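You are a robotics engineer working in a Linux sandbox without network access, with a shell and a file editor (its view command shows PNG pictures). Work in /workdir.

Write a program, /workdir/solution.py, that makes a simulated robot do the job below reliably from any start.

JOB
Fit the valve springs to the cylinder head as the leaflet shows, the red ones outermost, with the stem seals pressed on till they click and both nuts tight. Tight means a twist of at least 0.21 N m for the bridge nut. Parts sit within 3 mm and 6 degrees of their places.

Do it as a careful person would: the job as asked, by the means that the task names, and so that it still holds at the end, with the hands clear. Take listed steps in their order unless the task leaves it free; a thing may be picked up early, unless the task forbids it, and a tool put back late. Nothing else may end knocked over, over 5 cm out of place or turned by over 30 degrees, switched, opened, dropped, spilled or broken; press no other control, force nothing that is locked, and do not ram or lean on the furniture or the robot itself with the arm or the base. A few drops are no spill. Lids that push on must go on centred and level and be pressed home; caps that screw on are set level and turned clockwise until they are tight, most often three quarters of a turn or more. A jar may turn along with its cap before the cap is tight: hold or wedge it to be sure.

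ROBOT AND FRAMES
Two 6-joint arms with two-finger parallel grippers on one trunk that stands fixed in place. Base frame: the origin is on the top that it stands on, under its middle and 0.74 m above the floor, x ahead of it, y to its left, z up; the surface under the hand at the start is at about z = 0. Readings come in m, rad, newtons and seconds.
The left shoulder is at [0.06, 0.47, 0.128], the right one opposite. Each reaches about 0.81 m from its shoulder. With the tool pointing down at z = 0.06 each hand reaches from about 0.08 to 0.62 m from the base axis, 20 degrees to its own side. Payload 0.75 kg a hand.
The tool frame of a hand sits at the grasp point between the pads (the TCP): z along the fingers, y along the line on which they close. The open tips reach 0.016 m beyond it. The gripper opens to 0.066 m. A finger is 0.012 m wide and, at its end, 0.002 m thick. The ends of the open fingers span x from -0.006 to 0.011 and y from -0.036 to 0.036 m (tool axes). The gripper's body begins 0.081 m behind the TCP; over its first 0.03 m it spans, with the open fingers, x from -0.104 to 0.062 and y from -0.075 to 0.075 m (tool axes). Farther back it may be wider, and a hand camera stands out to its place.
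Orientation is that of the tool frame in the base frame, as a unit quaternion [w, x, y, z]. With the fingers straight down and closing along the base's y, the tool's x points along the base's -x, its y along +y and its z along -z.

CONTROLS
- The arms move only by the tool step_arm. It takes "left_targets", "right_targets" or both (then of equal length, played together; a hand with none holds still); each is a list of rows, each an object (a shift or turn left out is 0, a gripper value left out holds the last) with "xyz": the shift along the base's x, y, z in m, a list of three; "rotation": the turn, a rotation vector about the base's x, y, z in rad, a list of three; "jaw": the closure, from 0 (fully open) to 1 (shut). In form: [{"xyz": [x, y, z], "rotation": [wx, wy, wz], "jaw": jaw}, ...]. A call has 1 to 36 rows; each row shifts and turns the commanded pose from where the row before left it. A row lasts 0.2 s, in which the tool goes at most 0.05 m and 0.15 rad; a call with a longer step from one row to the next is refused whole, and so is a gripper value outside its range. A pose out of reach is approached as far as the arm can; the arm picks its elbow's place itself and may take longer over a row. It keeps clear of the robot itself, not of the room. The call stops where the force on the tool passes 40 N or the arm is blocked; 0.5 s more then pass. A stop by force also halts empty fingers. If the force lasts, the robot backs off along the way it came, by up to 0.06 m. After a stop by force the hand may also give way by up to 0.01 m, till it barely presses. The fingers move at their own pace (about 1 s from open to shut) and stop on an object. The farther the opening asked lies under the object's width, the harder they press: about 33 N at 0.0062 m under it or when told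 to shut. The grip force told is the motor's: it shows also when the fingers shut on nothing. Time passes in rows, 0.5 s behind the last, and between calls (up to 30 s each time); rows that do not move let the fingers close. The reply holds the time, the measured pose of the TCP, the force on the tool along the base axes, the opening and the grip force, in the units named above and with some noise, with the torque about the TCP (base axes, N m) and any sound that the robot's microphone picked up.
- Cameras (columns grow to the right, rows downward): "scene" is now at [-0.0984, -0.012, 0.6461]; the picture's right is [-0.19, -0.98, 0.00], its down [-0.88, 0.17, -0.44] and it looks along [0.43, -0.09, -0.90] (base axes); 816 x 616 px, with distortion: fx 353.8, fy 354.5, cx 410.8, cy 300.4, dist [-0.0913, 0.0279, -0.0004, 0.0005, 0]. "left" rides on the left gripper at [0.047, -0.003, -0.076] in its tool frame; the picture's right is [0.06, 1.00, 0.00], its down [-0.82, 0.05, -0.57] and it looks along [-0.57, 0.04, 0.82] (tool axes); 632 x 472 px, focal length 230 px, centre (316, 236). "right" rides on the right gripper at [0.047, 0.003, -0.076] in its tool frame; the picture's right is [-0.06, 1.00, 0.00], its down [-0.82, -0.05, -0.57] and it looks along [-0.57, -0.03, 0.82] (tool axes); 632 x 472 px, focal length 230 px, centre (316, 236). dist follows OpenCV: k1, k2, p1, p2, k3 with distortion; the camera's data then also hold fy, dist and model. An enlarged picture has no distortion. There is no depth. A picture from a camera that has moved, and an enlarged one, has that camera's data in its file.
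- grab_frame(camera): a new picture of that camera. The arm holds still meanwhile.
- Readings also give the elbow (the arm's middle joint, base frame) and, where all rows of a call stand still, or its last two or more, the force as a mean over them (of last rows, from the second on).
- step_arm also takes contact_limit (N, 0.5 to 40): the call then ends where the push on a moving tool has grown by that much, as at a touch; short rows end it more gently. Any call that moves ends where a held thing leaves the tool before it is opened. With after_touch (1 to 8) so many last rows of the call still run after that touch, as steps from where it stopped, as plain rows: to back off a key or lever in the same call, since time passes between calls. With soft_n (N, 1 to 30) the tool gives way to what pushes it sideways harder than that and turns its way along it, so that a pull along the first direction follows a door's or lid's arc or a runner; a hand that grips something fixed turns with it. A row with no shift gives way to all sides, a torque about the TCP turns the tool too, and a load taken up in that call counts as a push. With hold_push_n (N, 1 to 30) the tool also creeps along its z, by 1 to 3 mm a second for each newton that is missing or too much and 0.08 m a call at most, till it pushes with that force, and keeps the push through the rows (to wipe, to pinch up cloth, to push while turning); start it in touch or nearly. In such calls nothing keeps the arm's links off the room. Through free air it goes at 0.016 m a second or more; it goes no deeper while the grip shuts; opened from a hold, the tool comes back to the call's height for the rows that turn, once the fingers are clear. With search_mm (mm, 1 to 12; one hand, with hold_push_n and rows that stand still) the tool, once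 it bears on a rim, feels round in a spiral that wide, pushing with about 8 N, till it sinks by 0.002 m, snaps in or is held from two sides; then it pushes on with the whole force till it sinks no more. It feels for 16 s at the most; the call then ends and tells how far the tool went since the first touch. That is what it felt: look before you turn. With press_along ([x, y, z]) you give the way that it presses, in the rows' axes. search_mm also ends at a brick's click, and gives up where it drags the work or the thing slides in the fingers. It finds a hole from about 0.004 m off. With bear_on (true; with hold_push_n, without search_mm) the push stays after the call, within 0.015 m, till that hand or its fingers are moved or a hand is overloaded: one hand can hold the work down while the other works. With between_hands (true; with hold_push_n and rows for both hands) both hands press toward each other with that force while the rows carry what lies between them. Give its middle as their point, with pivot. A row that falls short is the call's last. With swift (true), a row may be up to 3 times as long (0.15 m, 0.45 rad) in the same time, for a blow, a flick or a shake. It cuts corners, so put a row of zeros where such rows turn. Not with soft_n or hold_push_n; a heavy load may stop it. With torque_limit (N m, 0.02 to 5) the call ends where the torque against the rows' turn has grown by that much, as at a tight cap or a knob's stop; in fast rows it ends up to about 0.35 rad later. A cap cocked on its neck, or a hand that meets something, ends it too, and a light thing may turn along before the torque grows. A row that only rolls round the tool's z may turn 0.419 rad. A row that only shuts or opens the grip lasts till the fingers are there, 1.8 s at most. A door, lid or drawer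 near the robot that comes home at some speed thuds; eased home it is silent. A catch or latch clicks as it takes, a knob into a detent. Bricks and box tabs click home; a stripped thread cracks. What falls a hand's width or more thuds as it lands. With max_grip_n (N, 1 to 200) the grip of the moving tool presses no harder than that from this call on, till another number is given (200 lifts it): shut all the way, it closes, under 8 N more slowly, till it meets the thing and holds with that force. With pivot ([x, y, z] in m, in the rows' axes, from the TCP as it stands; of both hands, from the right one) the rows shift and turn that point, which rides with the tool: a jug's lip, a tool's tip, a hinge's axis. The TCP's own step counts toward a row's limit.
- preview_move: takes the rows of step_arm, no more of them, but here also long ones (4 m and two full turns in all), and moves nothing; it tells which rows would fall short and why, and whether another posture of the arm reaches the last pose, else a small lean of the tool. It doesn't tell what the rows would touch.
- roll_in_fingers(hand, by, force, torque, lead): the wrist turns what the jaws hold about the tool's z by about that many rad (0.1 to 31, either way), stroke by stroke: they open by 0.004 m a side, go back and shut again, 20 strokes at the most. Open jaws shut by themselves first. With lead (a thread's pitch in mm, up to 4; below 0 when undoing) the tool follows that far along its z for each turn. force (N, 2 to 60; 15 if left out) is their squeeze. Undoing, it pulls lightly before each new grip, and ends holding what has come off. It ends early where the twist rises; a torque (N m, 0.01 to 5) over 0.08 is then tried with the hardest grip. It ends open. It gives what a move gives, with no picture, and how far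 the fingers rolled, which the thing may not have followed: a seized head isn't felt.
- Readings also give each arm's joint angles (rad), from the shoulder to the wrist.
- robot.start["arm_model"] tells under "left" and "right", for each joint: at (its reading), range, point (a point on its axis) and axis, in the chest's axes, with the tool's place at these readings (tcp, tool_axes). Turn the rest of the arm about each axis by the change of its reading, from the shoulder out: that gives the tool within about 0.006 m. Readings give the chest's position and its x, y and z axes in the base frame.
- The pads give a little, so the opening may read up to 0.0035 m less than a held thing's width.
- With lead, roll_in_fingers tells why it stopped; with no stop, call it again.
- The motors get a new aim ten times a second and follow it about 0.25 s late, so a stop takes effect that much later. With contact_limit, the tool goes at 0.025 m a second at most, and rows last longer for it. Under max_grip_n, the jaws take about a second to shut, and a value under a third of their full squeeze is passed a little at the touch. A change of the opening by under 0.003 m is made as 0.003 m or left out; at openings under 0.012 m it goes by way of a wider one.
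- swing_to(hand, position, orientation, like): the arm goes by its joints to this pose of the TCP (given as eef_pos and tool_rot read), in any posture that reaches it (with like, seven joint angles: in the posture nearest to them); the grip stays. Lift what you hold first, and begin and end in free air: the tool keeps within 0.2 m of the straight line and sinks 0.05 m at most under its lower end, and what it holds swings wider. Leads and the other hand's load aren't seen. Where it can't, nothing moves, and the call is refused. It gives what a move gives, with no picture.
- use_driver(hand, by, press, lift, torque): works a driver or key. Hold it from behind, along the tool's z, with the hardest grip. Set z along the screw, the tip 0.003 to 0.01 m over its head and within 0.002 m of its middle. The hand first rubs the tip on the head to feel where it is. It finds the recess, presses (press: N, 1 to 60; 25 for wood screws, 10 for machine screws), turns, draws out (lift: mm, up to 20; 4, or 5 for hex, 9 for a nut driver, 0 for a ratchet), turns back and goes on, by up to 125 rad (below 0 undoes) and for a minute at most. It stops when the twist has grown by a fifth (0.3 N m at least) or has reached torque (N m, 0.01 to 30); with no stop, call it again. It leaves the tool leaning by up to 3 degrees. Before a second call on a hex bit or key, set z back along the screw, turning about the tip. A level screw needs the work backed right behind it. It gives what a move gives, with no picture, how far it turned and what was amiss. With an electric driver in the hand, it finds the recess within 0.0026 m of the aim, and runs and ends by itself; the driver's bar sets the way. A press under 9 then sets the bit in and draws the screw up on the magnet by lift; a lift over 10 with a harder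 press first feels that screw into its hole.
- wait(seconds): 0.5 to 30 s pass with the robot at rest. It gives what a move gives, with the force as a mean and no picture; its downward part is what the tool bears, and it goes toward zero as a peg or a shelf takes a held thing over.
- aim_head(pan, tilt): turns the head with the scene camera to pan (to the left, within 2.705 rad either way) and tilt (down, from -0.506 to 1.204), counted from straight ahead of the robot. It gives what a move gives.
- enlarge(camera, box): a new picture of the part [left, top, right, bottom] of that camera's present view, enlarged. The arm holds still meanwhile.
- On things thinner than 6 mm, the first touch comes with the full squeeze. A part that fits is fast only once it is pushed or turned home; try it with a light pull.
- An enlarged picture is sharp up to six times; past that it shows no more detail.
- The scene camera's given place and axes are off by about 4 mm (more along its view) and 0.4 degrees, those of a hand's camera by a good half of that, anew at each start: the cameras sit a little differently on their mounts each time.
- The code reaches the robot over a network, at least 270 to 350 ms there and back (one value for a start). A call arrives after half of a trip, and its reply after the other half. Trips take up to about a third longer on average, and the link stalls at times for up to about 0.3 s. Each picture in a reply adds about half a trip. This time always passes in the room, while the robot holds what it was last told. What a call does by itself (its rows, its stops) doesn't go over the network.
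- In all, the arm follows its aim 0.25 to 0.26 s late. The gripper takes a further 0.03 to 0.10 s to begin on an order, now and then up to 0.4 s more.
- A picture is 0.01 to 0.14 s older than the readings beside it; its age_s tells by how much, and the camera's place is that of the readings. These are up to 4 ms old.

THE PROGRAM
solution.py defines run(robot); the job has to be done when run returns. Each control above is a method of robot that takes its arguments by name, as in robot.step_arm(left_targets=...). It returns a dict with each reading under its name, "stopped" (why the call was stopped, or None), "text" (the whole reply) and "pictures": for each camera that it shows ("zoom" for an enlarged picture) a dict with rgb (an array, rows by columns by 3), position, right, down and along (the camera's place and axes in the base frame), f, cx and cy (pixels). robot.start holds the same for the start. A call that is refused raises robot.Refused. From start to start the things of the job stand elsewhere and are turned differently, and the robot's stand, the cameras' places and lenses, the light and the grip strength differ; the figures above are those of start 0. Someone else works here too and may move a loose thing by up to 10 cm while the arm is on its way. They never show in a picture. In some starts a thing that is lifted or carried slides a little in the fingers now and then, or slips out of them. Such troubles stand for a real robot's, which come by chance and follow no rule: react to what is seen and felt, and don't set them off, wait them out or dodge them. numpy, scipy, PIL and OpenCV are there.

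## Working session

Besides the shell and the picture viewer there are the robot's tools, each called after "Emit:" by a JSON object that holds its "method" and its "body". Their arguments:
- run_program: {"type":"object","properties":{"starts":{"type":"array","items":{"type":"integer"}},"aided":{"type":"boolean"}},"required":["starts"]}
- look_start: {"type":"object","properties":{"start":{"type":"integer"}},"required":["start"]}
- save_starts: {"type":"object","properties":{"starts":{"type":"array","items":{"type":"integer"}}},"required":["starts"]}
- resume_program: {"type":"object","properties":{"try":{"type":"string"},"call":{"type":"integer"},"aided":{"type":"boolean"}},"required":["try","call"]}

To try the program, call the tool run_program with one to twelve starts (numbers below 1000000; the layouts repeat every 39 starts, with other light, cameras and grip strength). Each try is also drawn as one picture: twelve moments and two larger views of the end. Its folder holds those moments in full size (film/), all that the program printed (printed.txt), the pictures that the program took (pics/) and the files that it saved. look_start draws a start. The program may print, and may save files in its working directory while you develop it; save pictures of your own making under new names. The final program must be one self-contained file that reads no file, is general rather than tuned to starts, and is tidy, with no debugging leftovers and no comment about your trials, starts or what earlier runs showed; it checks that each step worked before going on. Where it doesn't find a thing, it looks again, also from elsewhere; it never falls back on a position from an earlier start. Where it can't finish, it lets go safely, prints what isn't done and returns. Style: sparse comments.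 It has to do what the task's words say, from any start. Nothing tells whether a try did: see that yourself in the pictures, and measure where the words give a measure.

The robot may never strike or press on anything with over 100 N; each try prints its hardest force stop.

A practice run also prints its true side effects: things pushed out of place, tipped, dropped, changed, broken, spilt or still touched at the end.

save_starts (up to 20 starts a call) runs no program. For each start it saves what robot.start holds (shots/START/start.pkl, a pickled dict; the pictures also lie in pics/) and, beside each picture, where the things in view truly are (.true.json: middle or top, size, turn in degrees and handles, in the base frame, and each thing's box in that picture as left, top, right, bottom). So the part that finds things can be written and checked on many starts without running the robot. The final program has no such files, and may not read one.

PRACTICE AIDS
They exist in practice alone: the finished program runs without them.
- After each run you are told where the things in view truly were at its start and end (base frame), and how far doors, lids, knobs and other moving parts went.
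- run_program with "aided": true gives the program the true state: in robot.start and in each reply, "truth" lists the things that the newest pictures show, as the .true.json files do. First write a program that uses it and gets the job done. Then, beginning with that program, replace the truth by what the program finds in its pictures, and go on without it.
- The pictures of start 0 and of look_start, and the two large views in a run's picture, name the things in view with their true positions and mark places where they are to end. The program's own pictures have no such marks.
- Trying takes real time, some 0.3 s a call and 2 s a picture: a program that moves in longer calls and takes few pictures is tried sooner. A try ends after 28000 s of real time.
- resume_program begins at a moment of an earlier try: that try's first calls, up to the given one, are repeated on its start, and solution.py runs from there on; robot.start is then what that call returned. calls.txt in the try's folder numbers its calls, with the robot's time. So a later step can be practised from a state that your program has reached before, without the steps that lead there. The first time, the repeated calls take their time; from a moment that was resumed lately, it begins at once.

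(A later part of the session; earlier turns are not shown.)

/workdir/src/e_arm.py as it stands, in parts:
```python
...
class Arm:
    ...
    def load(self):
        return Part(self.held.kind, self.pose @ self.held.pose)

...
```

```bash
cd /workdir && cat src/e_arm.py src/f_plan.py
```

```text
# ---------------------------------------------------------------- the arms

class Trouble(Exception):
    """A step that did not work and may be tried again."""


OPEN, TIP = 66 * MM, 15.8 * MM
LOWEST = np.array([-2.6, -1.5, 0.5, -2.4, 0.3, -2.85])
HIGHEST = np.array([2.6, 1.15, 2.8, 2.4, 2.1, 2.85])


def finger(back, across, out, half_width):
    """A point of the finger on the +y side: back from its tip, across and out from 0 to 1; in mm."""
    near, far = -1.5 - 0.36 * back, 8.5 + 0.19 * back + 0.9 * min(max(back - 44, 0), 11)
    inner, outer = 0.1 * back, min(1.6 + 0.467 * back, 27)
    return near + across * (far - near), half_width + inner + out * (outer - inner), TIP / MM - back


def fingers(width, backs=(0, 3, 7, 12, 18, 25, 34, 44, 56, 70, 85)):
    one = [finger(back, across, out, width / 2 / MM) for back in backs
           for across, out in ((0, 0), (1, 0), (0, 1), (0.5, 1), (1, 1), (0, 0.5), (1, 0.5))]
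    return np.r_[one, np.multiply(one, (1, -1, 1))] * MM


def finger_edges(width):
    ends = [((0, 0, 0), (0, 1, 0)), ((1, 0, 0), (38, 0, 0)), ((1, 1, 1), (28, 1, 1)), ((1, 1, 0), (28, 1, 0))]
    lines = np.array([[finger(*end, width / 2 / MM) for end in pair] for pair in ends])
    return Wire(np.r_[lines, lines * (1, -1, 1)], 1.5 * MM)


BODY = np.array([(x, y, -78) for x in (-30, 0, 32, 65) for y in (-78, -52, -26, 0, 26, 52, 78)]
                + [(x, y, -125) for x in (-30, 18, 65) for y in (-78, -26, 26, 78)]
                + [(x, y, z) for x in (-65, -107) for y in (-30, 0, 30) for z in (-102, -130, -160)]
                + [(x, y, z) for x, y in ((-45, 0), (45, 0), (0, -45), (0, 45)) for z in (-170, -220)]) * MM


def clearance(solids, poses, points):
    """For each pose, how near these points of the tool come to the solids or the table (up to 3 cm)."""
    cloud = carry(poses, points).astype(np.float32)
    gaps = np.minimum(cloud[..., 2] + MM, 0.03)
    for solid in solids:
        corners = solid.corners
        low, high = corners.min(0) - 0.03, corners.max(0) + 0.03
        near = (cloud[..., 2] < high[2]) & (cloud[..., 1] > low[1]) & (cloud[..., 1] < high[1]) \
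            & (cloud[..., 0] > low[0]) & (cloud[..., 0] < high[0])
        gaps[near] = np.minimum(gaps[near], solid.gap(cloud[near]) + solid.loose * MM)
    return gaps.min(1)


def eased(count):
    return (1 - np.cos(np.arange(1, count + 1) * np.pi / count)) / 2


class Arm:
    """Poses given to an arm and read from it are the tool's true ones, as far as the chart knows."""

    def __init__(self, robot, side, chart):
        self.robot, self.side, self.chart = robot, side, chart
        self.read(robot.start)
        self.lens = Shot.of(robot.start["pictures"][side])
        self.mount = self.told_mount = inv(forward(side, self.joints)) @ self.lens.pose
        self.aim = self.joints + self.lag(self.joints, 0)
        self.held = None

    def read(self, reply):
        w, x, y, z = reply[self.side + "_tool_rot"]
        self.joints = backward(self.side, frame(Rotation.from_quat((x, y, z, w)).as_matrix(), reply[self.side + "_eef_pos"]))
        self.width, self.force = reply[self.side + "_grip_width"], np.array(reply[self.side + "_wrist_force"])
        return reply

    @property
    def pose(self):
        return forward(self.side, self.joints + self.chart[self.side])

    @property
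    def load(self):
        return Part(self.held.kind, self.pose @ self.held.pose)

    def lag(self, joints, sides):
        """How far the joints stay behind their aims: by their weight, and by friction on the side they came from."""
        out = UPPER_ARM * np.sin(joints[..., 1:2] + UPPER_BEND) * np.eye(6)[1]
        return sides * (np.array([4.2, 6.5, 7.5, 2.3, 2, 3.8]) * 1e-3 + 0.026 * out) - 0.06 * out - (0, 0.008, 0.003, 0, 0, 0)

    def strain(self, poses):
        """0 for an easy posture, more near the arm's limits, infinite beyond them."""
        q = backward(self.side, poses) - self.chart[self.side]
        room = np.minimum(q - LOWEST, HIGHEST - q).min(-1)
        room = np.minimum(room, np.maximum(1.9 - abs(q[..., 5]), 1.45 - q[..., 4]))
        return np.where(room < 0, np.inf, (1 - room / 0.3).clip(0) ** 2)

    def rows(self, path):
        targets = np.r_[[self.joints] * 4, path - self.chart[self.side]]
        sides = ((targets[4:] - targets[:-4]) / 0.0015).clip(-1, 1)
        aims = targets[4:] + self.lag(targets[4:], sides)
        poses, rows = forward(self.side, np.r_[[self.aim], aims]), []
        for step in map(twist, poses[1:], poses):
            count = int(max(norm(step[:3]) / 0.048, norm(step[3:]) / 0.145)) + 1
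            rows += [{"xyz": (step[:3] / count).tolist(), "rotation": (step[3:] / count).tolist()}] * count
        return rows, aims[-1], sides[-1]

    def step(self, rows, **options):
        return self.read(self.robot.step_arm(**{self.side + "_targets": rows}, **options))

    def play(self, path, trust=1.0, **options):
        """Runs through the joint angles, a row each, then mends the idea of where the aim is; gives why it stopped."""
        rows, aim, sides = self.rows(path)
        for first in range(0, len(rows), 36):
            stopped = self.step(rows[first:first + 36], **options)["stopped"]
            if stopped:
                self.aim = self.joints + self.lag(self.joints, 0)
                return stopped
        least, most = (self.joints + self.lag(self.joints, np.where(abs(sides) < 1, end, sides)) for end in (-1, 1))
        self.aim = aim + trust * (aim.clip(least, most) - aim)

    def timed(self, path, pace):
        """The joint path, as rows that start and end gently and go at most about pace a row."""
        poses = forward(self.side, path)
        steps = np.array(list(map(twist, poses[1:], poses)))
        way = np.r_[0, np.cumsum(np.maximum(norm(steps[:, :3]) / pace, norm(steps[:, 3:]) / 0.14) + 1e-6)]
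        ticks = eased(int(1.5 * way[-1]) + 2) * way[-1]
        return np.transpose([np.interp(ticks, way, column) for column in path.T])

    def line(self, goal, pace=0.012):
        start = self.pose
        poses = np.array([twisted(start, twist(goal, start) * k / 8) for k in range(9)])
        return self.timed(backward(self.side, poses), pace)

    def go(self, path, trust=1.0, **options):
        stopped = self.play(path, trust, **options)
        if stopped:
            raise Trouble(f"the {self.side} arm was stopped: {stopped}")

    def slide(self, goal, pace=0.012, **options):
        self.go(self.line(self.drawn_in(goal), pace), **options)

    def drawn_in(self, poses):
        """The poses, moved level toward the shoulder as far as it takes to reach them."""
        wrist = poses[..., :3, 3] - poses[..., :3, 2] * HAND - SHOULDER[self.side]
        over = norm(wrist[..., :2]) - np.sqrt((0.599 ** 2 - wrist[..., 2] ** 2).clip(0.01))
        return shifted(poses, -unit(wrist * (1, 1, 0)) * over.clip(0)[..., None])

    def outline(self, width=None):
        points = [fingers(self.width if width is None else width), BODY]
        return np.vstack(points + ([self.held.hull] if self.held else []))

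    def travel(self, goal, solids):
        """To the goal by way of the joints, and just high enough to clear the solids."""
        ends = self.joints + self.chart[self.side], backward(self.side, goal)
        poses = forward(self.side, np.linspace(*ends, 41))
        lift, points = np.zeros(len(poses)), self.outline()
        for _ in range(30):
            short = (0.018 - clearance(solids, self.drawn_in(shifted(poses, lift[:, None] * UP)), points)).clip(0, 0.03)
            if short.max() < 2 * MM:
                break
            lift += short * 1.2
        lift = np.maximum(lift, ndimage.gaussian_filter1d(ndimage.maximum_filter1d(lift, 7), 1.5, mode="nearest"))
        legs = [shifted(poses[0], np.linspace(0, lift[0], 6)[:, None] * UP), shifted(poses, lift[:, None] * UP),
                shifted(poses[-1], np.linspace(lift[-1], 0, 6)[:, None] * UP)]
        self.go(np.vstack([self.timed(backward(self.side, self.drawn_in(leg)), pace)
                           for leg, pace, rise in zip(legs, (0.025, 0.042, 0.02), (lift[0], 1, lift[-1])) if rise > MM]))

    def settle(self, goal, point, within, height=1.5 * MM, tries=8):
        """Corrects until this point of the tool is that near to where the goal has it, sideways and in height."""
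        for attempt in range(tries + 1):
            miss = carry(goal, point) - carry(self.pose, point)
            if norm(miss[..., :2]).max() < within * (1 + 0.1 * attempt) and abs(miss[..., 2]).max() < height:
                return True
            if attempt < tries:
                self.go(self.line(goal), trust=0.6)
        return False

    def jaws(self, width, **options):
        self.step([{"jaw": float(np.clip(1 - width / OPEN, 0, 1))}], **options)

    def eye(self, reading):
        return forward(self.side, reading + self.chart[self.side]) @ self.mount

    def look(self, points=None):
        """A picture from the hand, enlarged to these points if any are given."""
        if points is None:
            picture = self.robot.grab_frame(camera=self.side)["pictures"][self.side]
        else:
            self.lens.pose = self.pose @ self.mount
            box = self.lens.box(points)
            picture = self.robot.enlarge(camera=self.side, box=box)["pictures"]["zoom"]
        shot = Shot.of(picture)
        self.joints = backward(self.side, shot.pose @ inv(self.told_mount))
        shot.pose = self.pose @ self.mount
        return shot

    def past_fingers(self, shot):
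        """A copy of the picture in which the fingers and what they hold are left out."""
        shot = shot.copy()
        for backs in ((0, 44), (44, 56, 80)):
            for points in np.split(carry(self.pose, fingers(self.width, backs)), 2):
                shot.hide(points, shot.f * 0.012)
        if self.held:
            shot.hide(self.load.hull, shot.f * 0.02)
        return shot

    def find_fingers(self):
        """Sets the camera's mount by where it shows the fingers."""
        self.jaws(0.036)
        shape = finger_edges(self.width)
        shot = self.look(carry(self.pose, shape.points * 1.2))
        ray = unit(self.pose[:3, 3] - shot.eye)
        view = shot.facing(self.pose[:3, 3], 0.35 * MM, 0.055)
        pose = sweep(view, shape, [shifted(self.pose, ray * d * MM) for d in range(-6, 7, 2)], 20)[0][1]
        pose, _ = fit(shot, shape, frame(self.pose[:3, :3], pose[:3, 3]), (5, 3, 2, 2), spread(2 * MM, 0.003))
        note("fingers", self.side, agreement(shot, shape, pose), twist(pose, self.pose) * 1000)  #dev
        if agreement(shot, shape, pose) < 0.4:
            return False
        self.mount = inv(pose) @ shot.pose
        return True


# ---------------------------------------------------------------- choosing grips and places

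REGRASP = 3.0
SPINS = frame(about(UP, np.arange(0, 360, 15) * DEG))
OVER = frame(about(EX, np.pi))


def held_at(rot, point, across, back):
    """The pose in the tool of a part turned so, whose given point lies that far back from the tips (mm)."""
    return frame(rot, np.array([across * MM, 0, TIP - back * MM]) - rot @ point)


def padded(points):
    """The share of these points of the tool that lie well on the pads."""
    x, back = points[:, 0] / MM, (TIP - points[:, 2]) / MM
    inside = np.min([back, 22 - back, x + 1.5 + 0.36 * back, 8.5 + 0.19 * back - x], axis=0)
    return (inside / 1.5).clip(0, 1).mean()


@cache
def grips(kind):
    """Ways to hold a part: its poses in the tool, the jaws' widths and what speaks against each."""
    found = []
    if kind is BRIDGE:
        for lean, along, back in itertools.product(range(-30, 31, 10), (-20, -10, 0, 10, 20), (0, 1.5, 3)):
            rot = DOWN @ about(EY, lean * DEG) @ about(UP, np.pi / 2)
            found.append((held_at(rot, EY * along * MM, 3.5, back), 34 * MM, abs(along) / 40 + (3 - back) / 4))
    else:
        low, high = kind.band
        line = np.linspace(low, high, 40)[:, None] * UP
        middles = [(low + high) / 2] + [end for end in (low + 7 * MM, high - 7 * MM) if kind.either_way]
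        for lean, z, across, back in itertools.product(np.arange(-180, 180, 7.5), middles, (0, 3.5, 7), (1, 2.5, 4, 6, 8.5)):
            pose = held_at(DOWN @ about(EY, lean * DEG), UP * z, across, back)
            touch = padded(carry(pose, line)) * (high - low)
            if touch > 1.4 * MM:
                found.append((pose, 2 * kind.radius, 1.5 * (1 - min(touch / min(high - low, 9 * MM), 1)) ** 2))
        for side, across, back in itertools.product((-1, 1), (1, 3.5, 6), (-3, 0, 3)):
            found.append((held_at(about(EX, side * np.pi / 2), 0 * UP, across, back), 2 * kind.top, 1 - back / 10))
    return tuple(np.array(column) for column in zip(*found))


def likenesses(kind):
    """The turns that leave a part looking the same."""
    spins = SPINS[::12] if kind is BRIDGE else SPINS
    return np.r_[spins, spins @ OVER] if kind.either_way else spins


def trouble(arm, tools, width, solids, rise=0.015):
    """What speaks against each of these poses of the tool: its lean, the arm's posture, too little room."""
    lean = np.arccos((-tools[:, 2, 2]).clip(-1, 1))
    cost = np.where(lean < 57 * DEG, (lean / (60 * DEG)) ** 2, np.inf)
    ok = np.isfinite(cost)
    if arm and ok.any():
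        cost[ok] += np.maximum(arm.strain(tools[ok]), arm.strain(shifted(tools[ok], UP * rise)))
    for points, obstacles, wanted in ((fingers(width, (0,)), [], 2 * MM), (fingers(width), solids, 3.5 * MM), (BODY, solids, 10 * MM)):
        ok = np.isfinite(cost)
        if ok.any():
            short = (1 - clearance(obstacles, tools[ok], points) / wanted).clip(0)
            cost[ok] += np.where(short < 1.4, 2 * short ** 2, np.inf)
    return cost


def best_turns(arm, parts, held, widths, solids, rise=0.015):
    """For each way of holding, the least trouble over these poses of the part, and that pose of the tool."""
    tools = parts[None] @ inv(held)[:, None]
    costs = np.zeros(tools.shape[:2])
    for width in set(widths):
        rows = widths == width
        costs[rows] = trouble(arm, tools[rows].reshape(-1, 4, 4), width + 5 * MM, solids, rise).reshape(-1, len(parts))
    if arm:
        ok = np.isfinite(costs)
        costs[ok] += 0.08 * abs(backward(arm.side, tools[ok])[:, 5]) ** 2
    return costs.min(1), tools[np.arange(len(tools)), costs.argmin(1)]


def fitting(arm, kind, held, widths, seat, solids):
    """The trouble of fitting a part so held straight into its seat, and the tool's pose there."""
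    costs, tools = best_turns(arm, seat @ likenesses(kind), held, widths, solids, kind.entry - kind.seat + 8 * MM)
    if kind is NUT:
        costs[(held[:, 2, 2] > -np.cos(5 * DEG)) | (abs(held[:, 0, 3]) > 3.2 * MM)] = np.inf
    return costs, tools


def resting(kind, tilt, yaws, spot):
    """Poses of a part that rests on the table with its axis at this angle from upright."""
    rot = about(EY, tilt * DEG)
    spins = SPINS if 0 < tilt < 180 else SPINS[:1]
    poses = frame(about(UP, yaws), np.r_[spot, -(kind.hull @ rot[2]).min()])[:, None] @ frame(rot) @ spins
    return poses.reshape(-1, 4, 4)


def squared(part):
    """The part's pose with its y level, so that some of its turns hold the jaws level."""
    if part.kind is BRIDGE:
        return part.pose
    axis = part.pose[:3, 2]
    tilt = angle(axis, UP)
    nearest = round(tilt / (np.pi / 2)) * np.pi / 2
    tilt = nearest if abs(tilt - nearest) < 6 * DEG else tilt
    return frame(about(UP, np.arctan2(axis[1], axis[0]) * (np.sin(tilt) > 0.01)) @ about(EY, tilt), part.middle)


def choose_grip(arm, part, seat, solids, reluctance):
    """The trouble, the tool's pose and the jaws' width of the grip that gets the part furthest."""
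    kind = part.kind
    held, widths, flaws = grips(kind)
    costs, tools = best_turns(arm, squared(part) @ likenesses(kind), held, widths, solids)
    costs += flaws
    leans = np.round(held[:, [0, 2], 2] @ (1, 1j) + held[:, 1, 2] * 3, 2)
    few = np.concatenate([rows[costs[rows].argsort()[:4]] for rows in (np.flatnonzero(leans == lean) for lean in set(leans))])
    few = few[np.isfinite(costs[few])]
    if not len(few):
        return np.inf, None, None
    onward = [fitting(arm, kind, held[few], widths[few], seat, solids)[0]]
    for tilt, regrasps in kind.rests.items():
        rests = resting(kind, tilt, np.zeros(1), (0, 0))
        rests = np.r_[rests, rests @ OVER] if kind.either_way else rests
        onward.append(best_turns(None, rests, held[few], widths[few], [])[0] + REGRASP * regrasps + reluctance)
    total = costs[few] + np.min(onward, axis=0)
    best = few[total.argmin()]
    note("  grip", kind.name, "tilt %.0f" % (angle(part.pose[:3, 2], UP) / DEG), "lean %.0f" % (angle(tools[best, :3, 2], -UP) / DEG), held[best, :3, 3] * 1000, "cost %.1f" % costs[best], np.array(onward)[:, total.argmin()].round(1))  #dev
    return total.min(), tools[best], widths[best]


def choose_rest(arm, heir, held, width, solids):
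    """Where to set a held part down, so that the heir can then get it furthest; gives the tool's pose."""
    kind = held.kind
    spots = np.array(list(itertools.product(np.arange(0.07, 0.3, 0.03), np.arange(-0.36, 0.37, 0.03), [0.01])))
    room = np.min([solid.gap(spots) for solid in solids], axis=0)
    away = np.array([norm(spots - SHOULDER[a.side]) for a in (arm, heir)])
    spots = spots[(room.clip(None, 0.08) - 0.3 * abs(away - 0.35).max(0)).argsort()[::-1][:10]]
    yaws, options = np.arange(0, 360, 30) * DEG, []
    for (tilt, regrasps), spot in itertools.product(kind.rests.items(), spots):
        if options and min(cost for cost, _ in options) < REGRASP * regrasps:
            break
        poses = resting(kind, tilt, yaws, spot[:2]).reshape(len(yaws), -1, 4, 4)
        leans = np.array([0] if tilt == 0 and kind in (NUT, BRIDGE) else [0, -30, 30] if tilt == 0 else [-45, 45] if tilt < 180 else [-135, 135])
        nexts = np.array([held_at(DOWN @ about(EY, lean * DEG), 0 * UP, 3.5, 0) for lean in leans])
        tools = poses[:, :1] @ inv(nexts)
        later = trouble(heir, tools.reshape(-1, 4, 4), 2 * kind.radius + 0.01, solids).reshape(len(yaws), -1).min(1)
        later = later if 0 < tilt < 180 else 0 * later + later.min()
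        poses = np.concatenate([poses, poses @ OVER], 1) if kind.either_way else poses
        tools = poses @ inv(held.pose)
        tools = tools[np.arange(len(yaws)), tools[:, :, 2, 2].argmin(1)]
        costs = trouble(arm, tools, width + 0.01, solids) + later + REGRASP * regrasps
        costs += (1 - clearance(solids, tools @ held.pose, kind.hull + UP * 0) / 0.03) * 0
        options.append((costs.min(), tools[costs.argmin()]))
    return min(options, key=lambda option: option[0])


def viewpoints(arm, part, solids):
    """Poses from which the hand's camera sees the part well, the best first."""
    poses = np.array([frame(rot, part.middle - rot @ (across, 0, back))
                      for back, across in ((0.075, 0), (0.1, 0), (0.13, 0.02), (0.17, 0.03))
                      for lean in ((0, 0, 0), (0, 0.4, 0), (0, -0.4, 0))
                      for rot in about(UP, np.arange(0, 360, 20) * DEG) @ turn(lean) @ DOWN])
    cost = arm.strain(poses) + 10 * norm(poses[:, :3, 3] - part.middle) + 4 * (1 + poses[:, 2, 2])
    cost += 0.15 * backward(arm.side, poses)[:, 5] ** 2
    cost[clearance(solids, poses, arm.outline(OPEN)) < 0.012] = np.inf
    poses, cost = poses[np.isfinite(cost)], cost[np.isfinite(cost)]
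    cost += 4 * hidden(part, (poses @ arm.mount)[:, :3, 3], solids)
    return poses[cost.argsort()]


def hidden(part, eyes, solids):
    """For each eye, the share of the part that the solids hide."""
    points = part.middle + 0.7 * (part.hull[::len(part.hull) // 12] - part.middle)
    rays = points[None, :, None] + unit(eyes[:, None] - points)[:, :, None] * np.linspace(0.006, 0.11, 22)[:, None]
    near = [solid for solid in solids if solid.gap(part.middle) < 0.12]
    return (gap_to(near, rays).min(-1) < 0).mean(1)
```

```bash
cd /workdir && cat dv.py lg.py mont.py truth.py tmp/surv.py tmp/t5.py; cat py; cat solution.py
```

```text
# development helpers around the sources
import sys,glob,time; sys.path.insert(0,'/workdir')
from lg import *
for _f in sorted(glob.glob('/workdir/src/[a-y]_*.py')): exec(compile(open(_f).read(),_f,'exec'))
def note(*a): print(*a)
np.set_printoptions(precision=3,suppress=True,linewidth=170)
def qm(q): return Rotation.from_quat([q[1],q[2],q[3],q[0]]).as_matrix()
def toolpose(r,h): return frame(qm(r[h+'_tool_rot']),r[h+'_eef_pos'])
def show(shot,items,k=1,crop=None,gamma=1,im=None,dot=10):
    im=cv2.resize((255*(shot.rgb[...,::-1]/255.)**gamma).astype('u1'),None,fx=k,fy=k,interpolation=cv2.INTER_CUBIC); al=[]
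    for j,(shape,pose) in enumerate(items):
        _,px,_=drawn(shot,shape,pose); ok=shot.sample(shot.clear,px)[0]>0; al.append(px)
        for u,o in zip((px+0.5)*k-0.5,ok):
            if abs(u).max()<5000: cv2.circle(im,tuple((u*16).round().astype(int).tolist()),dot,[(255,0,255),(0,255,255),(255,255,0)][j%3] if o else (128,128,128),-1,cv2.LINE_AA,4)
    if crop:
        px=np.vstack(al)*k; c=(px.max(0)+px.min(0))/2; h=max(np.ptp(px,axis=0)/[4/3,1])/2*crop
        im=cv2.getRectSubPix(im,(int(h*8/3),int(2*h)),tuple(map(float,c)))
    return im
def bundle(make,g,free,obs,reaches,sig=None,prior=spread(0.02,0.3)):
    """obs: list of [shots-with-args, pose]; make(g,arg)->shape.  Parameters by numeric slopes at the matched points."""
    g0=dict(g); P0=[o[1] for o in obs]
    for reach in reaches:
        nf=len(free); N=nf+6*len(obs); H=np.zeros((N,N)); b=np.zeros(N); med=[]; cache={}
        def mk(k,arg):
            if (k,arg) not in cache: cache[k,arg]=make(g if k is None else {**g,k:g[k]+0.02},arg)
            return cache[k,arg]
        for i,(shots,pose) in enumerate(obs):
            for shot,arg in shots:
                pts,px,n=drawn(shot,mk(None,arg),pose); off,pl,_=trace(shot,px,n,reach); J=np.zeros((len(px),N))
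                for j,k in enumerate(free):
                    p2,_,_=drawn(shot,mk(k,arg),pose); d=p2[np.argmin(norm(pts[:,None]-p2[None]),1)]-pts if len(p2)!=len(pts) else p2-pts
                    d[norm(d)>0.08*MM]=0; J[:,j]=((shot.pixels(pts+d)-px)*n).sum(1)/0.02
                for j in range(6):
                    J[:,nf+6*i+j]=((shot.pixels(carry(twisted(pose,np.eye(6)[j]*1e-5)@inv(pose),pts))-px)*n).sum(1)/1e-5
                s=max(0.4,reach/4); w=pl/(1+(off/s)**2)/s**2; H+=J.T@(J*w[:,None]); b+=J.T@(w*off); med+=list(abs(off[pl>0]))
            sl=slice(nf+6*i,nf+6*i+6); H[sl,sl]+=prior; b[sl]+=prior@twist(P0[i],pose)
        for j,k in enumerate(free):
            s=(sig or {}).get(k,1.0); H[j,j]+=1/s**2; b[j]+=(g0[k]-g[k])/s**2
        x=np.linalg.solve(H,b); g={**g,**{k:g[k]+x[j] for j,k in enumerate(free)}}
        for i,o in enumerate(obs): o[1]=twisted(o[1],x[nf+6*i:nf+6*i+6])
    print('med %.2f'%np.median(med),{k:round(float(g[k]),2) for k in free})
    return g
import pickle,glob,sys,cv2
from mont import mont
_c={}
def log(r):
    if r not in _c: _c[r]=pickle.load(open(glob.glob(f'/workdir/runs/{r}*/log.pkl')[0],'rb'))
    return _c[r]
def pic(r,i): return list(log(r)[i][2]['pictures'].values())[0]
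def bgr(r,i): return pic(r,i)['rgb'][...,::-1].copy()
import json,numpy as np
def load(f):
    p=json.load(open(f[:-4]+'.json')); p={k:(np.array(v) if isinstance(v,list) else v) for k,v in p.items()}; p['rgb']=cv2.imread(f)[...,::-1].copy(); return p
def pics(run,pat='*'): return sorted(glob.glob(f'/workdir/runs/{run}/pics/{pat}.png'),key=lambda f:int(f.split('/')[-1].split('_')[0]))
import sys,cv2,numpy as np,glob,os
def mont(files,out,cols=2,w=632):
    ims=[]
    for f in files:
        im=cv2.imread(f) if isinstance(f,str) else f
        h=int(w*0.75)
        s=min(w/im.shape[1],h/im.shape[0]); im2=cv2.resize(im,None,fx=s,fy=s,interpolation=cv2.INTER_AREA if s<1 else cv2.INTER_CUBIC)
        c=np.zeros((h,w,3),np.uint8); c[:im2.shape[0],:im2.shape[1]]=im2[:h,:w]
        if isinstance(f,str): cv2.putText(c,os.path.basename(f)[:-4],(4,14),0,0.5,(0,255,255),1)
        ims.append(c)
    while len(ims)%cols: ims.append(ims[0]*0)
    cv2.imwrite(out,np.vstack([np.hstack(ims[i:i+cols]) for i in range(0,len(ims),cols)]))
if __name__=='__main__':
    run=glob.glob('runs/%s*'%sys.argv[1])[0]; cols=int(sys.argv[2]); w=int(sys.argv[3])
    fs=[]
    for a in sys.argv[4:]:
        if '-' in a:
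            lo,hi=map(int,a.split('-')); fs+=[f for f in sorted(glob.glob(run+'/pics/*.png'),key=lambda f:int(os.path.basename(f).split('_')[0])) if lo<=int(os.path.basename(f).split('_')[0])<=hi]
        else: fs+=glob.glob(run+'/pics/%03d_*.png'%int(a))
    mont(fs,'tmp/m.png',cols,w)
import json,pickle
def things(s):
    T={}
    for c in ['scene','left','right']:
        for t in json.load(open(f'/workdir/shots/{s%39}/pics/000_{c}.true.json'))['things']:
            T[(t['name'],tuple(t['centre']))]=t
    return list(T.values())
from dv import *
from truth import things
def prep(s,run='011'):
    ch=Chart(); v=from_above([Shot.of(load(f)) for f in pics(f'{run}_start{s}','*zoom')],0.5*MM); told=v.pose
    cam=lambda:twisted(told,ch['scene']); o=''
    for fx,around in ((HEAD,(0.28,0)),(BOARDS[0],(0.3,0.29)),(BOARDS[1],(0.3,-0.32)),(LEAFLET,(0.48,0))):
        a,p=locate(v,fx,around,0.16); ch.enter(fx,p)
        if fx is not LEAFLET:
            f=v.scaled(0.7*MM); p,info=fit(f,fx.shape,p,(3,2,1.5,1.5),spread(0.01,0.008)); ch.learn(fx,cam,p,info); v.pose=cam()
        o+=' %s %.2f'%(fx.name[:4],a)
    return ch,v,o
if __name__=='__main__':
  ims=[]
  for s in map(int,sys.argv[1:]):
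    t=time.time(); ch,v,o=prep(s); print('\n',s,end=' '); solids=ch.solids()
    c=v.scaled(1.2*MM); v0=v.copy(); v.hide(standing((62,125,7),z=-10).at(ch.place(HEAD)).corners)
    for so in ROBOT+[x.at(ch.place(f)) for f in (HEAD,LEAFLET) for x in f.solids]: c.hide(so.corners)
    T=things(s); al=[]
    for kind in (BRIDGE,RED,BLUE,SEAL,NUT,RETAINER):
        t=time.time(); ps=lying_about(v,c,kind,solids,kind.count); o=''; al+=ps
        for p in ps:
            tt=min((x for x in T if all(w in x['name'] for w in kind.name.split())),key=lambda x:norm(x['centre']-p.middle))
            tilt=angle(p.pose[:3,2],UP)/DEG; d=abs(tilt-tt['tilt']); d=min(d,abs(180-tilt-tt['tilt'])) if kind.either_way else d
            if d>12 or norm(tt['centre']-p.middle)>0.012: ims.append(show(v0.facing(p.middle,kind.size/100,kind.size+0.02),[(kind.detail,p.pose)],2,dot=14))
            if d>12 or norm(tt['centre']-p.middle)>0.012 or p.merit<0.0: o+=' (%.2f %2.0fmm %+.0fz %d%s)'%(p.merit,norm((tt['centre']-p.middle)[:2])*1e3,(p.middle-tt['centre'])[2]*1e3,tt['tilt'],'' if d<12 else '!%d'%tilt)
        print(kind.name[:4],'%.1fs'%(time.time()-t),' '.join('%.2f'%p.merit for p in ps),o,end=' | ')
  if ims: mont(ims,'tmp/m.png',5,380)
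from dv import *
sys.path.insert(0,'tmp')
from surv import prep
class R: pass
for s in map(int,sys.argv[1:]):
    R.start=pickle.load(open(f'shots/{s}/start.pkl','rb'))
    ch,v,o=prep(s); solids=ch.solids(); c=v.scaled(1.2*MM); v.hide(standing((62,125,7),z=-10).at(ch.place(HEAD)).corners)
    for so in ROBOT+[x.at(ch.place(f)) for f in (HEAD,LEAFLET) for x in f.solids]: c.hide(so.corners)
    parts=[p for kind in (BRIDGE,RED,BLUE,SEAL,NUT,RETAINER) for p in lying_about(v,c,kind,solids,kind.count)]
    pickle.dump((ch.state,[(p.kind.name,p.pose) for p in parts]),open(f'tmp/surv{s}.pkl','wb'))
    arms={h:Arm(R,h,ch) for h in ('left','right')}; print('start',s,ch[HEAD])
    for i,p in enumerate(parts):
        arm=arms['left' if p.middle[1]>0 else 'right']; so=solids+[q.solid for q in parts if q is not p]; sg=-1 if arm.side=='left' else 1
        y={BRIDGE:0,NUT:113*sg*(-1)**i}.get(p.kind,75*sg*(-1)**i); seat=ch.place(HEAD)@frame(pos=(0,y*MM,p.kind.seat)); t=time.time()
        vp=viewpoints(arm,p,so); t1=time.time(); cost,tool,w=choose_grip(arm,p,seat,so,0); print('     ',y,len(vp),'%.1f %.1fs %.1fs'%(cost,t1-t,time.time()-t1))
#!/bin/bash
cd /workdir; OMP_NUM_THREADS=1 OPENBLAS_NUM_THREADS=1 PYTHONPATH=/workdir:$PYTHONPATH exec python3 "$@"
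import numpy as np, pickle, cv2, time, os
from scipy.spatial.transform import Rotation as Rot
DOWN=np.array([[-1.,0,0],[0,1,0],[0,0,-1]])
def rv(v): return Rot.from_rotvec(v).as_matrix()
def qm(q): return Rot.from_quat([q[1],q[2],q[3],q[0]]).as_matrix()
class Dev:
    def __init__(s,robot):
        s.r=robot; s.last=robot.start; s.log=[]; s.tag=''
    def call(s,name,**kw):
        t=time.time()
        r=getattr(s.r,name)(**kw)
        if 'left_eef_pos' in r: s.last=r
        q={k:v for k,v in r.items() if k!='pictures'}
        q['pictures']={c:{a:b for a,b in p.items()} for c,p in r.get('pictures',{}).items()}
        s.log.append((name,kw,q,s.tag,time.time()-t,{k:v for k,v in s.last.items() if k!='pictures'}))
        return r
    def save(s): pickle.dump(s.log,open('log.pkl','wb'))
    def pose(s,h): return np.array(s.last[h+'_eef_pos']), qm(s.last[h+'_tool_rot'])
    def step(s,h,d,w=(0,0,0),n=1,**kw):
        row={'xyz':(np.array(d)/n).tolist(),'rotation':(np.array(w)/n).tolist()}
        return s.call('step_arm',**{h+'_targets':[row]*n},**kw)
    def go(s,h,p,R=DOWN,jaw=None,n_fix=1,step=0.04,**kw):
        for k in range(1+n_fix):
            p0,R0=s.pose(h)
            d=np.array(p)-p0; w=Rot.from_matrix(R@R0.T).as_rotvec()
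            n=int(max(1,np.ceil(np.linalg.norm(d)/step),np.ceil(np.linalg.norm(w)/0.13)))
            row={'xyz':(d/n).tolist(),'rotation':(w/n).tolist()}
            if jaw is not None: row['jaw']=jaw
            s.call('step_arm',**{h+'_targets':[row]*n},**kw)
            p1,R1=s.pose(h)
            print('go',h,k,np.round((p1-p)*1000,1),np.round(np.degrees(Rot.from_matrix(R1@R.T).as_rotvec()),1),s.last['stopped'],s.last[h+'_wrist_force'],s.last['clock'], s.last['text'].split('clock')[0])
    def pic(s,cam,box=None):
        r=s.call('grab_frame',camera=cam) if box is None else s.call('enlarge',camera=cam,box=[float(b) for b in box])
        p=list(r['pictures'].values())[0]
        return p
    def zoom_at(s,cam,p,P,k=4):
        q=np.array(P)-p['position']; z=q@p['along']
        u=p['cx']+p['f']*(q@p['right'])/z; v=p['cy']+p['f']*(q@p['down'])/z
        H,W=p['rgb'].shape[:2]; w=W/k/2; h=H/k/2
        u=np.clip(u,w,W-w); v=np.clip(v,h,H-h)
        return s.pic(cam,[u-w,v-h,u+w,v+h])
def run(robot):
    d=Dev(robot)
    rows={}
    for h,s in (('left',1),('right',-1)):
        p,_=d.pose(h); up=max(0,0.28-p[2])
        rows[h+'_targets']=[{'xyz':[0,0,up/3]}]*3+[{'xyz':((np.array([0.25,0.48*s,0.30])-p-[0,0,up])/14).tolist()}]*14
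    d.call('step_arm',**rows)
    d.call('aim_head',pan=0.0,tilt=0.95)
    d.pic('scene')
    for v in (205,350):
        for u in (60,235,410,580):
            d.pic('scene',[u,v,u+200,v+151])
```

View /workdir/start0/pics/000_scene.png

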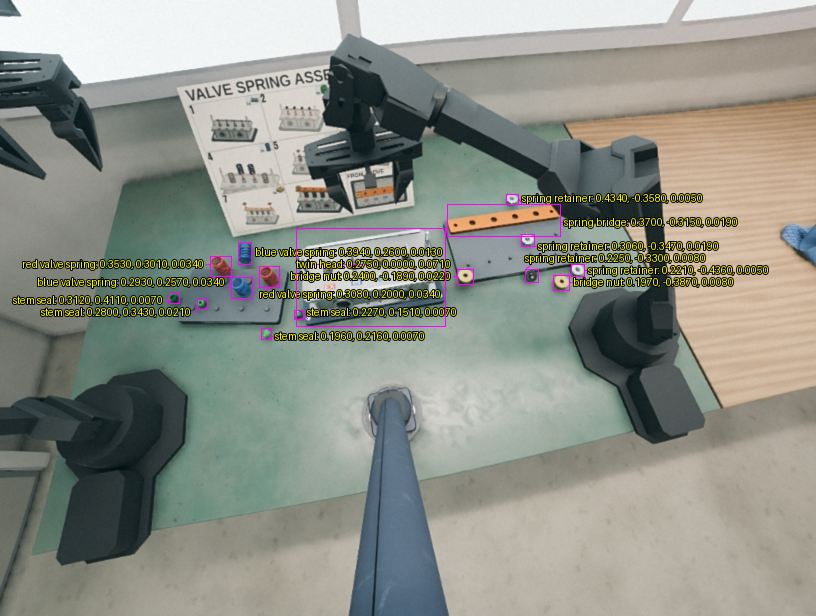

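```bash
cd /workdir && cat src/dev0.py; ls runs/011_start1 runs/011_start1/pics; cat runs/011_start1/calls.txt; python3 -c "
import json
d=json.load(open('shots/1/pics/000_scene.true.json'))
for t in d['things']: print(t)
print({k:v for k,v in d.items() if k!='things'})"
```

```text
import numpy as np, pickle, cv2, time, os
from scipy.spatial.transform import Rotation as Rot
DOWN=np.array([[-1.,0,0],[0,1,0],[0,0,-1]])
def rv(v): return Rot.from_rotvec(v).as_matrix()
def qm(q): return Rot.from_quat([q[1],q[2],q[3],q[0]]).as_matrix()
class Dev:
    def __init__(s,robot):
        s.r=robot; s.last=robot.start; s.log=[]; s.tag=''
    def call(s,name,**kw):
        t=time.time()
        r=getattr(s.r,name)(**kw)
        if 'left_eef_pos' in r: s.last=r
        q={k:v for k,v in r.items() if k!='pictures'}
        q['pictures']={c:{a:b for a,b in p.items()} for c,p in r.get('pictures',{}).items()}
        s.log.append((name,kw,q,s.tag,time.time()-t,{k:v for k,v in s.last.items() if k!='pictures'}))
        return r
    def save(s): pickle.dump(s.log,open('log.pkl','wb'))
    def pose(s,h): return np.array(s.last[h+'_eef_pos']), qm(s.last[h+'_tool_rot'])
    def step(s,h,d,w=(0,0,0),n=1,**kw):
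        row={'xyz':(np.array(d)/n).tolist(),'rotation':(np.array(w)/n).tolist()}
        return s.call('step_arm',**{h+'_targets':[row]*n},**kw)
    def go(s,h,p,R=DOWN,jaw=None,n_fix=1,step=0.04,**kw):
        for k in range(1+n_fix):
            p0,R0=s.pose(h)
            d=np.array(p)-p0; w=Rot.from_matrix(R@R0.T).as_rotvec()
            n=int(max(1,np.ceil(np.linalg.norm(d)/step),np.ceil(np.linalg.norm(w)/0.13)))
            row={'xyz':(d/n).tolist(),'rotation':(w/n).tolist()}
            if jaw is not None: row['jaw']=jaw
            s.call('step_arm',**{h+'_targets':[row]*n},**kw)
            p1,R1=s.pose(h)
            print('go',h,k,np.round((p1-p)*1000,1),np.round(np.degrees(Rot.from_matrix(R1@R.T).as_rotvec()),1),s.last['stopped'],s.last[h+'_wrist_force'],s.last['clock'], s.last['text'].split('clock')[0])
    def pic(s,cam,box=None):
        r=s.call('grab_frame',camera=cam) if box is None else s.call('enlarge',camera=cam,box=[float(b) for b in box])
        p=list(r['pictures'].values())[0]
        return p
    def zoom_at(s,cam,p,P,k=4):
        q=np.array(P)-p['position']; z=q@p['along']
        u=p['cx']+p['f']*(q@p['right'])/z; v=p['cy']+p['f']*(q@p['down'])/z
        H,W=p['rgb'].shape[:2]; w=W/k/2; h=H/k/2
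        u=np.clip(u,w,W-w); v=np.clip(v,h,H-h)
        return s.pic(cam,[u-w,v-h,u+w,v+h])
runs/011_start1:
calls.txt
film
film.png
pics
printed.txt
solution.py

runs/011_start1/pics:
000_left.json
000_left.png
000_right.json
000_right.png
000_scene.json
000_scene.png
004_scene.json
004_scene.png
005_zoom.json
005_zoom.png
006_zoom.json
006_zoom.png
007_zoom.json
007_zoom.png
008_zoom.json
008_zoom.png
009_zoom.json
009_zoom.png
010_zoom.json
010_zoom.png
011_zoom.json
011_zoom.png
012_zoom.json
012_zoom.png
1 4.1 s step_arm
2 5.5 s aim_head
3 5.8 s grab_frame
4 6.2 s enlarge
5 6.7 s enlarge
6 7.2 s enlarge
7 7.7 s enlarge
8 8.2 s enlarge
9 8.6 s enlarge
10 9.1 s enlarge
11 9.6 s enlarge
{'name': 'red valve spring', 'centre': [0.426, 0.19, 0.013], 'size': [0.026, 0.026, 0.04], 'yaw': -90.0, 'tilt': 90, 'foot_top_z': [-0.003, 0.029], 'box': [279, 270, 293, 294]}
{'name': 'spring retainer', 'centre': [0.478, -0.315, 0.005], 'size': [0.027, 0.027, 0.01], 'yaw': 137.0, 'tilt': 0, 'foot_top_z': [0.0, 0.01], 'box': [523, 240, 536, 251]}
{'name': 'blue valve spring', 'centre': [0.356, 0.183, 0.034], 'size': [0.026, 0.026, 0.04], 'yaw': -107.0, 'tilt': 0, 'foot_top_z': [0.014, 0.054], 'box': [274, 293, 293, 316]}
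{'name': 'spring retainer', 'centre': [0.368, -0.219, 0.008], 'size': [0.027, 0.027, 0.01], 'yaw': -65.0, 'tilt': 28, 'foot_top_z': [-0.005, 0.021], 'box': [489, 283, 503, 297]}
{'name': 'blue valve spring', 'centre': [0.289, 0.195, 0.034], 'size': [0.026, 0.026, 0.04], 'yaw': 177.0, 'tilt': 0, 'foot_top_z': [0.014, 0.054], 'box': [264, 325, 285, 349]}
{'name': 'spring retainer', 'centre': [0.29, -0.316, 0.019], 'size': [0.027, 0.027, 0.01], 'yaw': 171.0, 'tilt': 0, 'foot_top_z': [0.014, 0.024], 'box': [550, 310, 566, 323]}
{'name': 'red valve spring', 'centre': [0.344, 0.134, 0.034], 'size': [0.026, 0.026, 0.04], 'yaw': 1.0, 'tilt': 0, 'foot_top_z': [0.014, 0.054], 'box': [301, 296, 320, 320]}
{'name': 'spring retainer', 'centre': [0.302, -0.472, 0.019], 'size': [0.027, 0.027, 0.01], 'yaw': -23.0, 'tilt': 0, 'foot_top_z': [0.014, 0.024], 'box': [627, 298, 642, 311]}
{'name': 'spring bridge', 'centre': [0.424, -0.335, 0.019], 'size': [0.256, 0.034, 0.01], 'yaw': -90.0, 'tilt': 0, 'foot_top_z': [0.014, 0.024], 'box': [484, 248, 610, 274]}
{'name': 'stem seal', 'centre': [0.405, 0.145, 0.007], 'size': [0.016, 0.015, 0.013], 'yaw': -50.0, 'tilt': 0, 'foot_top_z': [0.0, 0.013], 'box': [305, 286, 313, 293]}
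{'name': 'stem seal', 'centre': [0.33, 0.268, 0.021], 'size': [0.016, 0.015, 0.013], 'yaw': 100.0, 'tilt': 0, 'foot_top_z': [0.014, 0.027], 'box': [233, 320, 243, 330]}
{'name': 'stem seal', 'centre': [0.268, 0.311, 0.007], 'size': [0.016, 0.015, 0.013], 'yaw': 12.0, 'tilt': 0, 'foot_top_z': [0.0, 0.013], 'box': [207, 355, 218, 366]}
{'name': 'stem seal', 'centre': [0.307, 0.101, 0.007], 'size': [0.016, 0.015, 0.013], 'yaw': -104.0, 'tilt': 90, 'foot_top_z': [-0.003, 0.018], 'box': [326, 327, 335, 337]}
{'name': 'bridge nut', 'centre': [0.253, -0.504, 0.008], 'size': [0.03, 0.03, 0.015], 'yaw': -17.0, 'tilt': 0, 'foot_top_z': [0.0, 0.015], 'box': [648, 320, 667, 337]}
{'name': 'bridge nut', 'centre': [0.363, -0.441, 0.022], 'size': [0.03, 0.03, 0.015], 'yaw': 130.0, 'tilt': 0, 'foot_top_z': [0.014, 0.029], 'box': [600, 272, 617, 287]}
{'name': 'twin head', 'centre': [0.325, -0.05, 0.071], 'size': [0.28, 0.15, 0.141], 'yaw': -90.0, 'tilt': 0, 'foot_top_z': [0.0, 0.141], 'box': [336, 264, 494, 361]}
{'time_s': 0.0}
```

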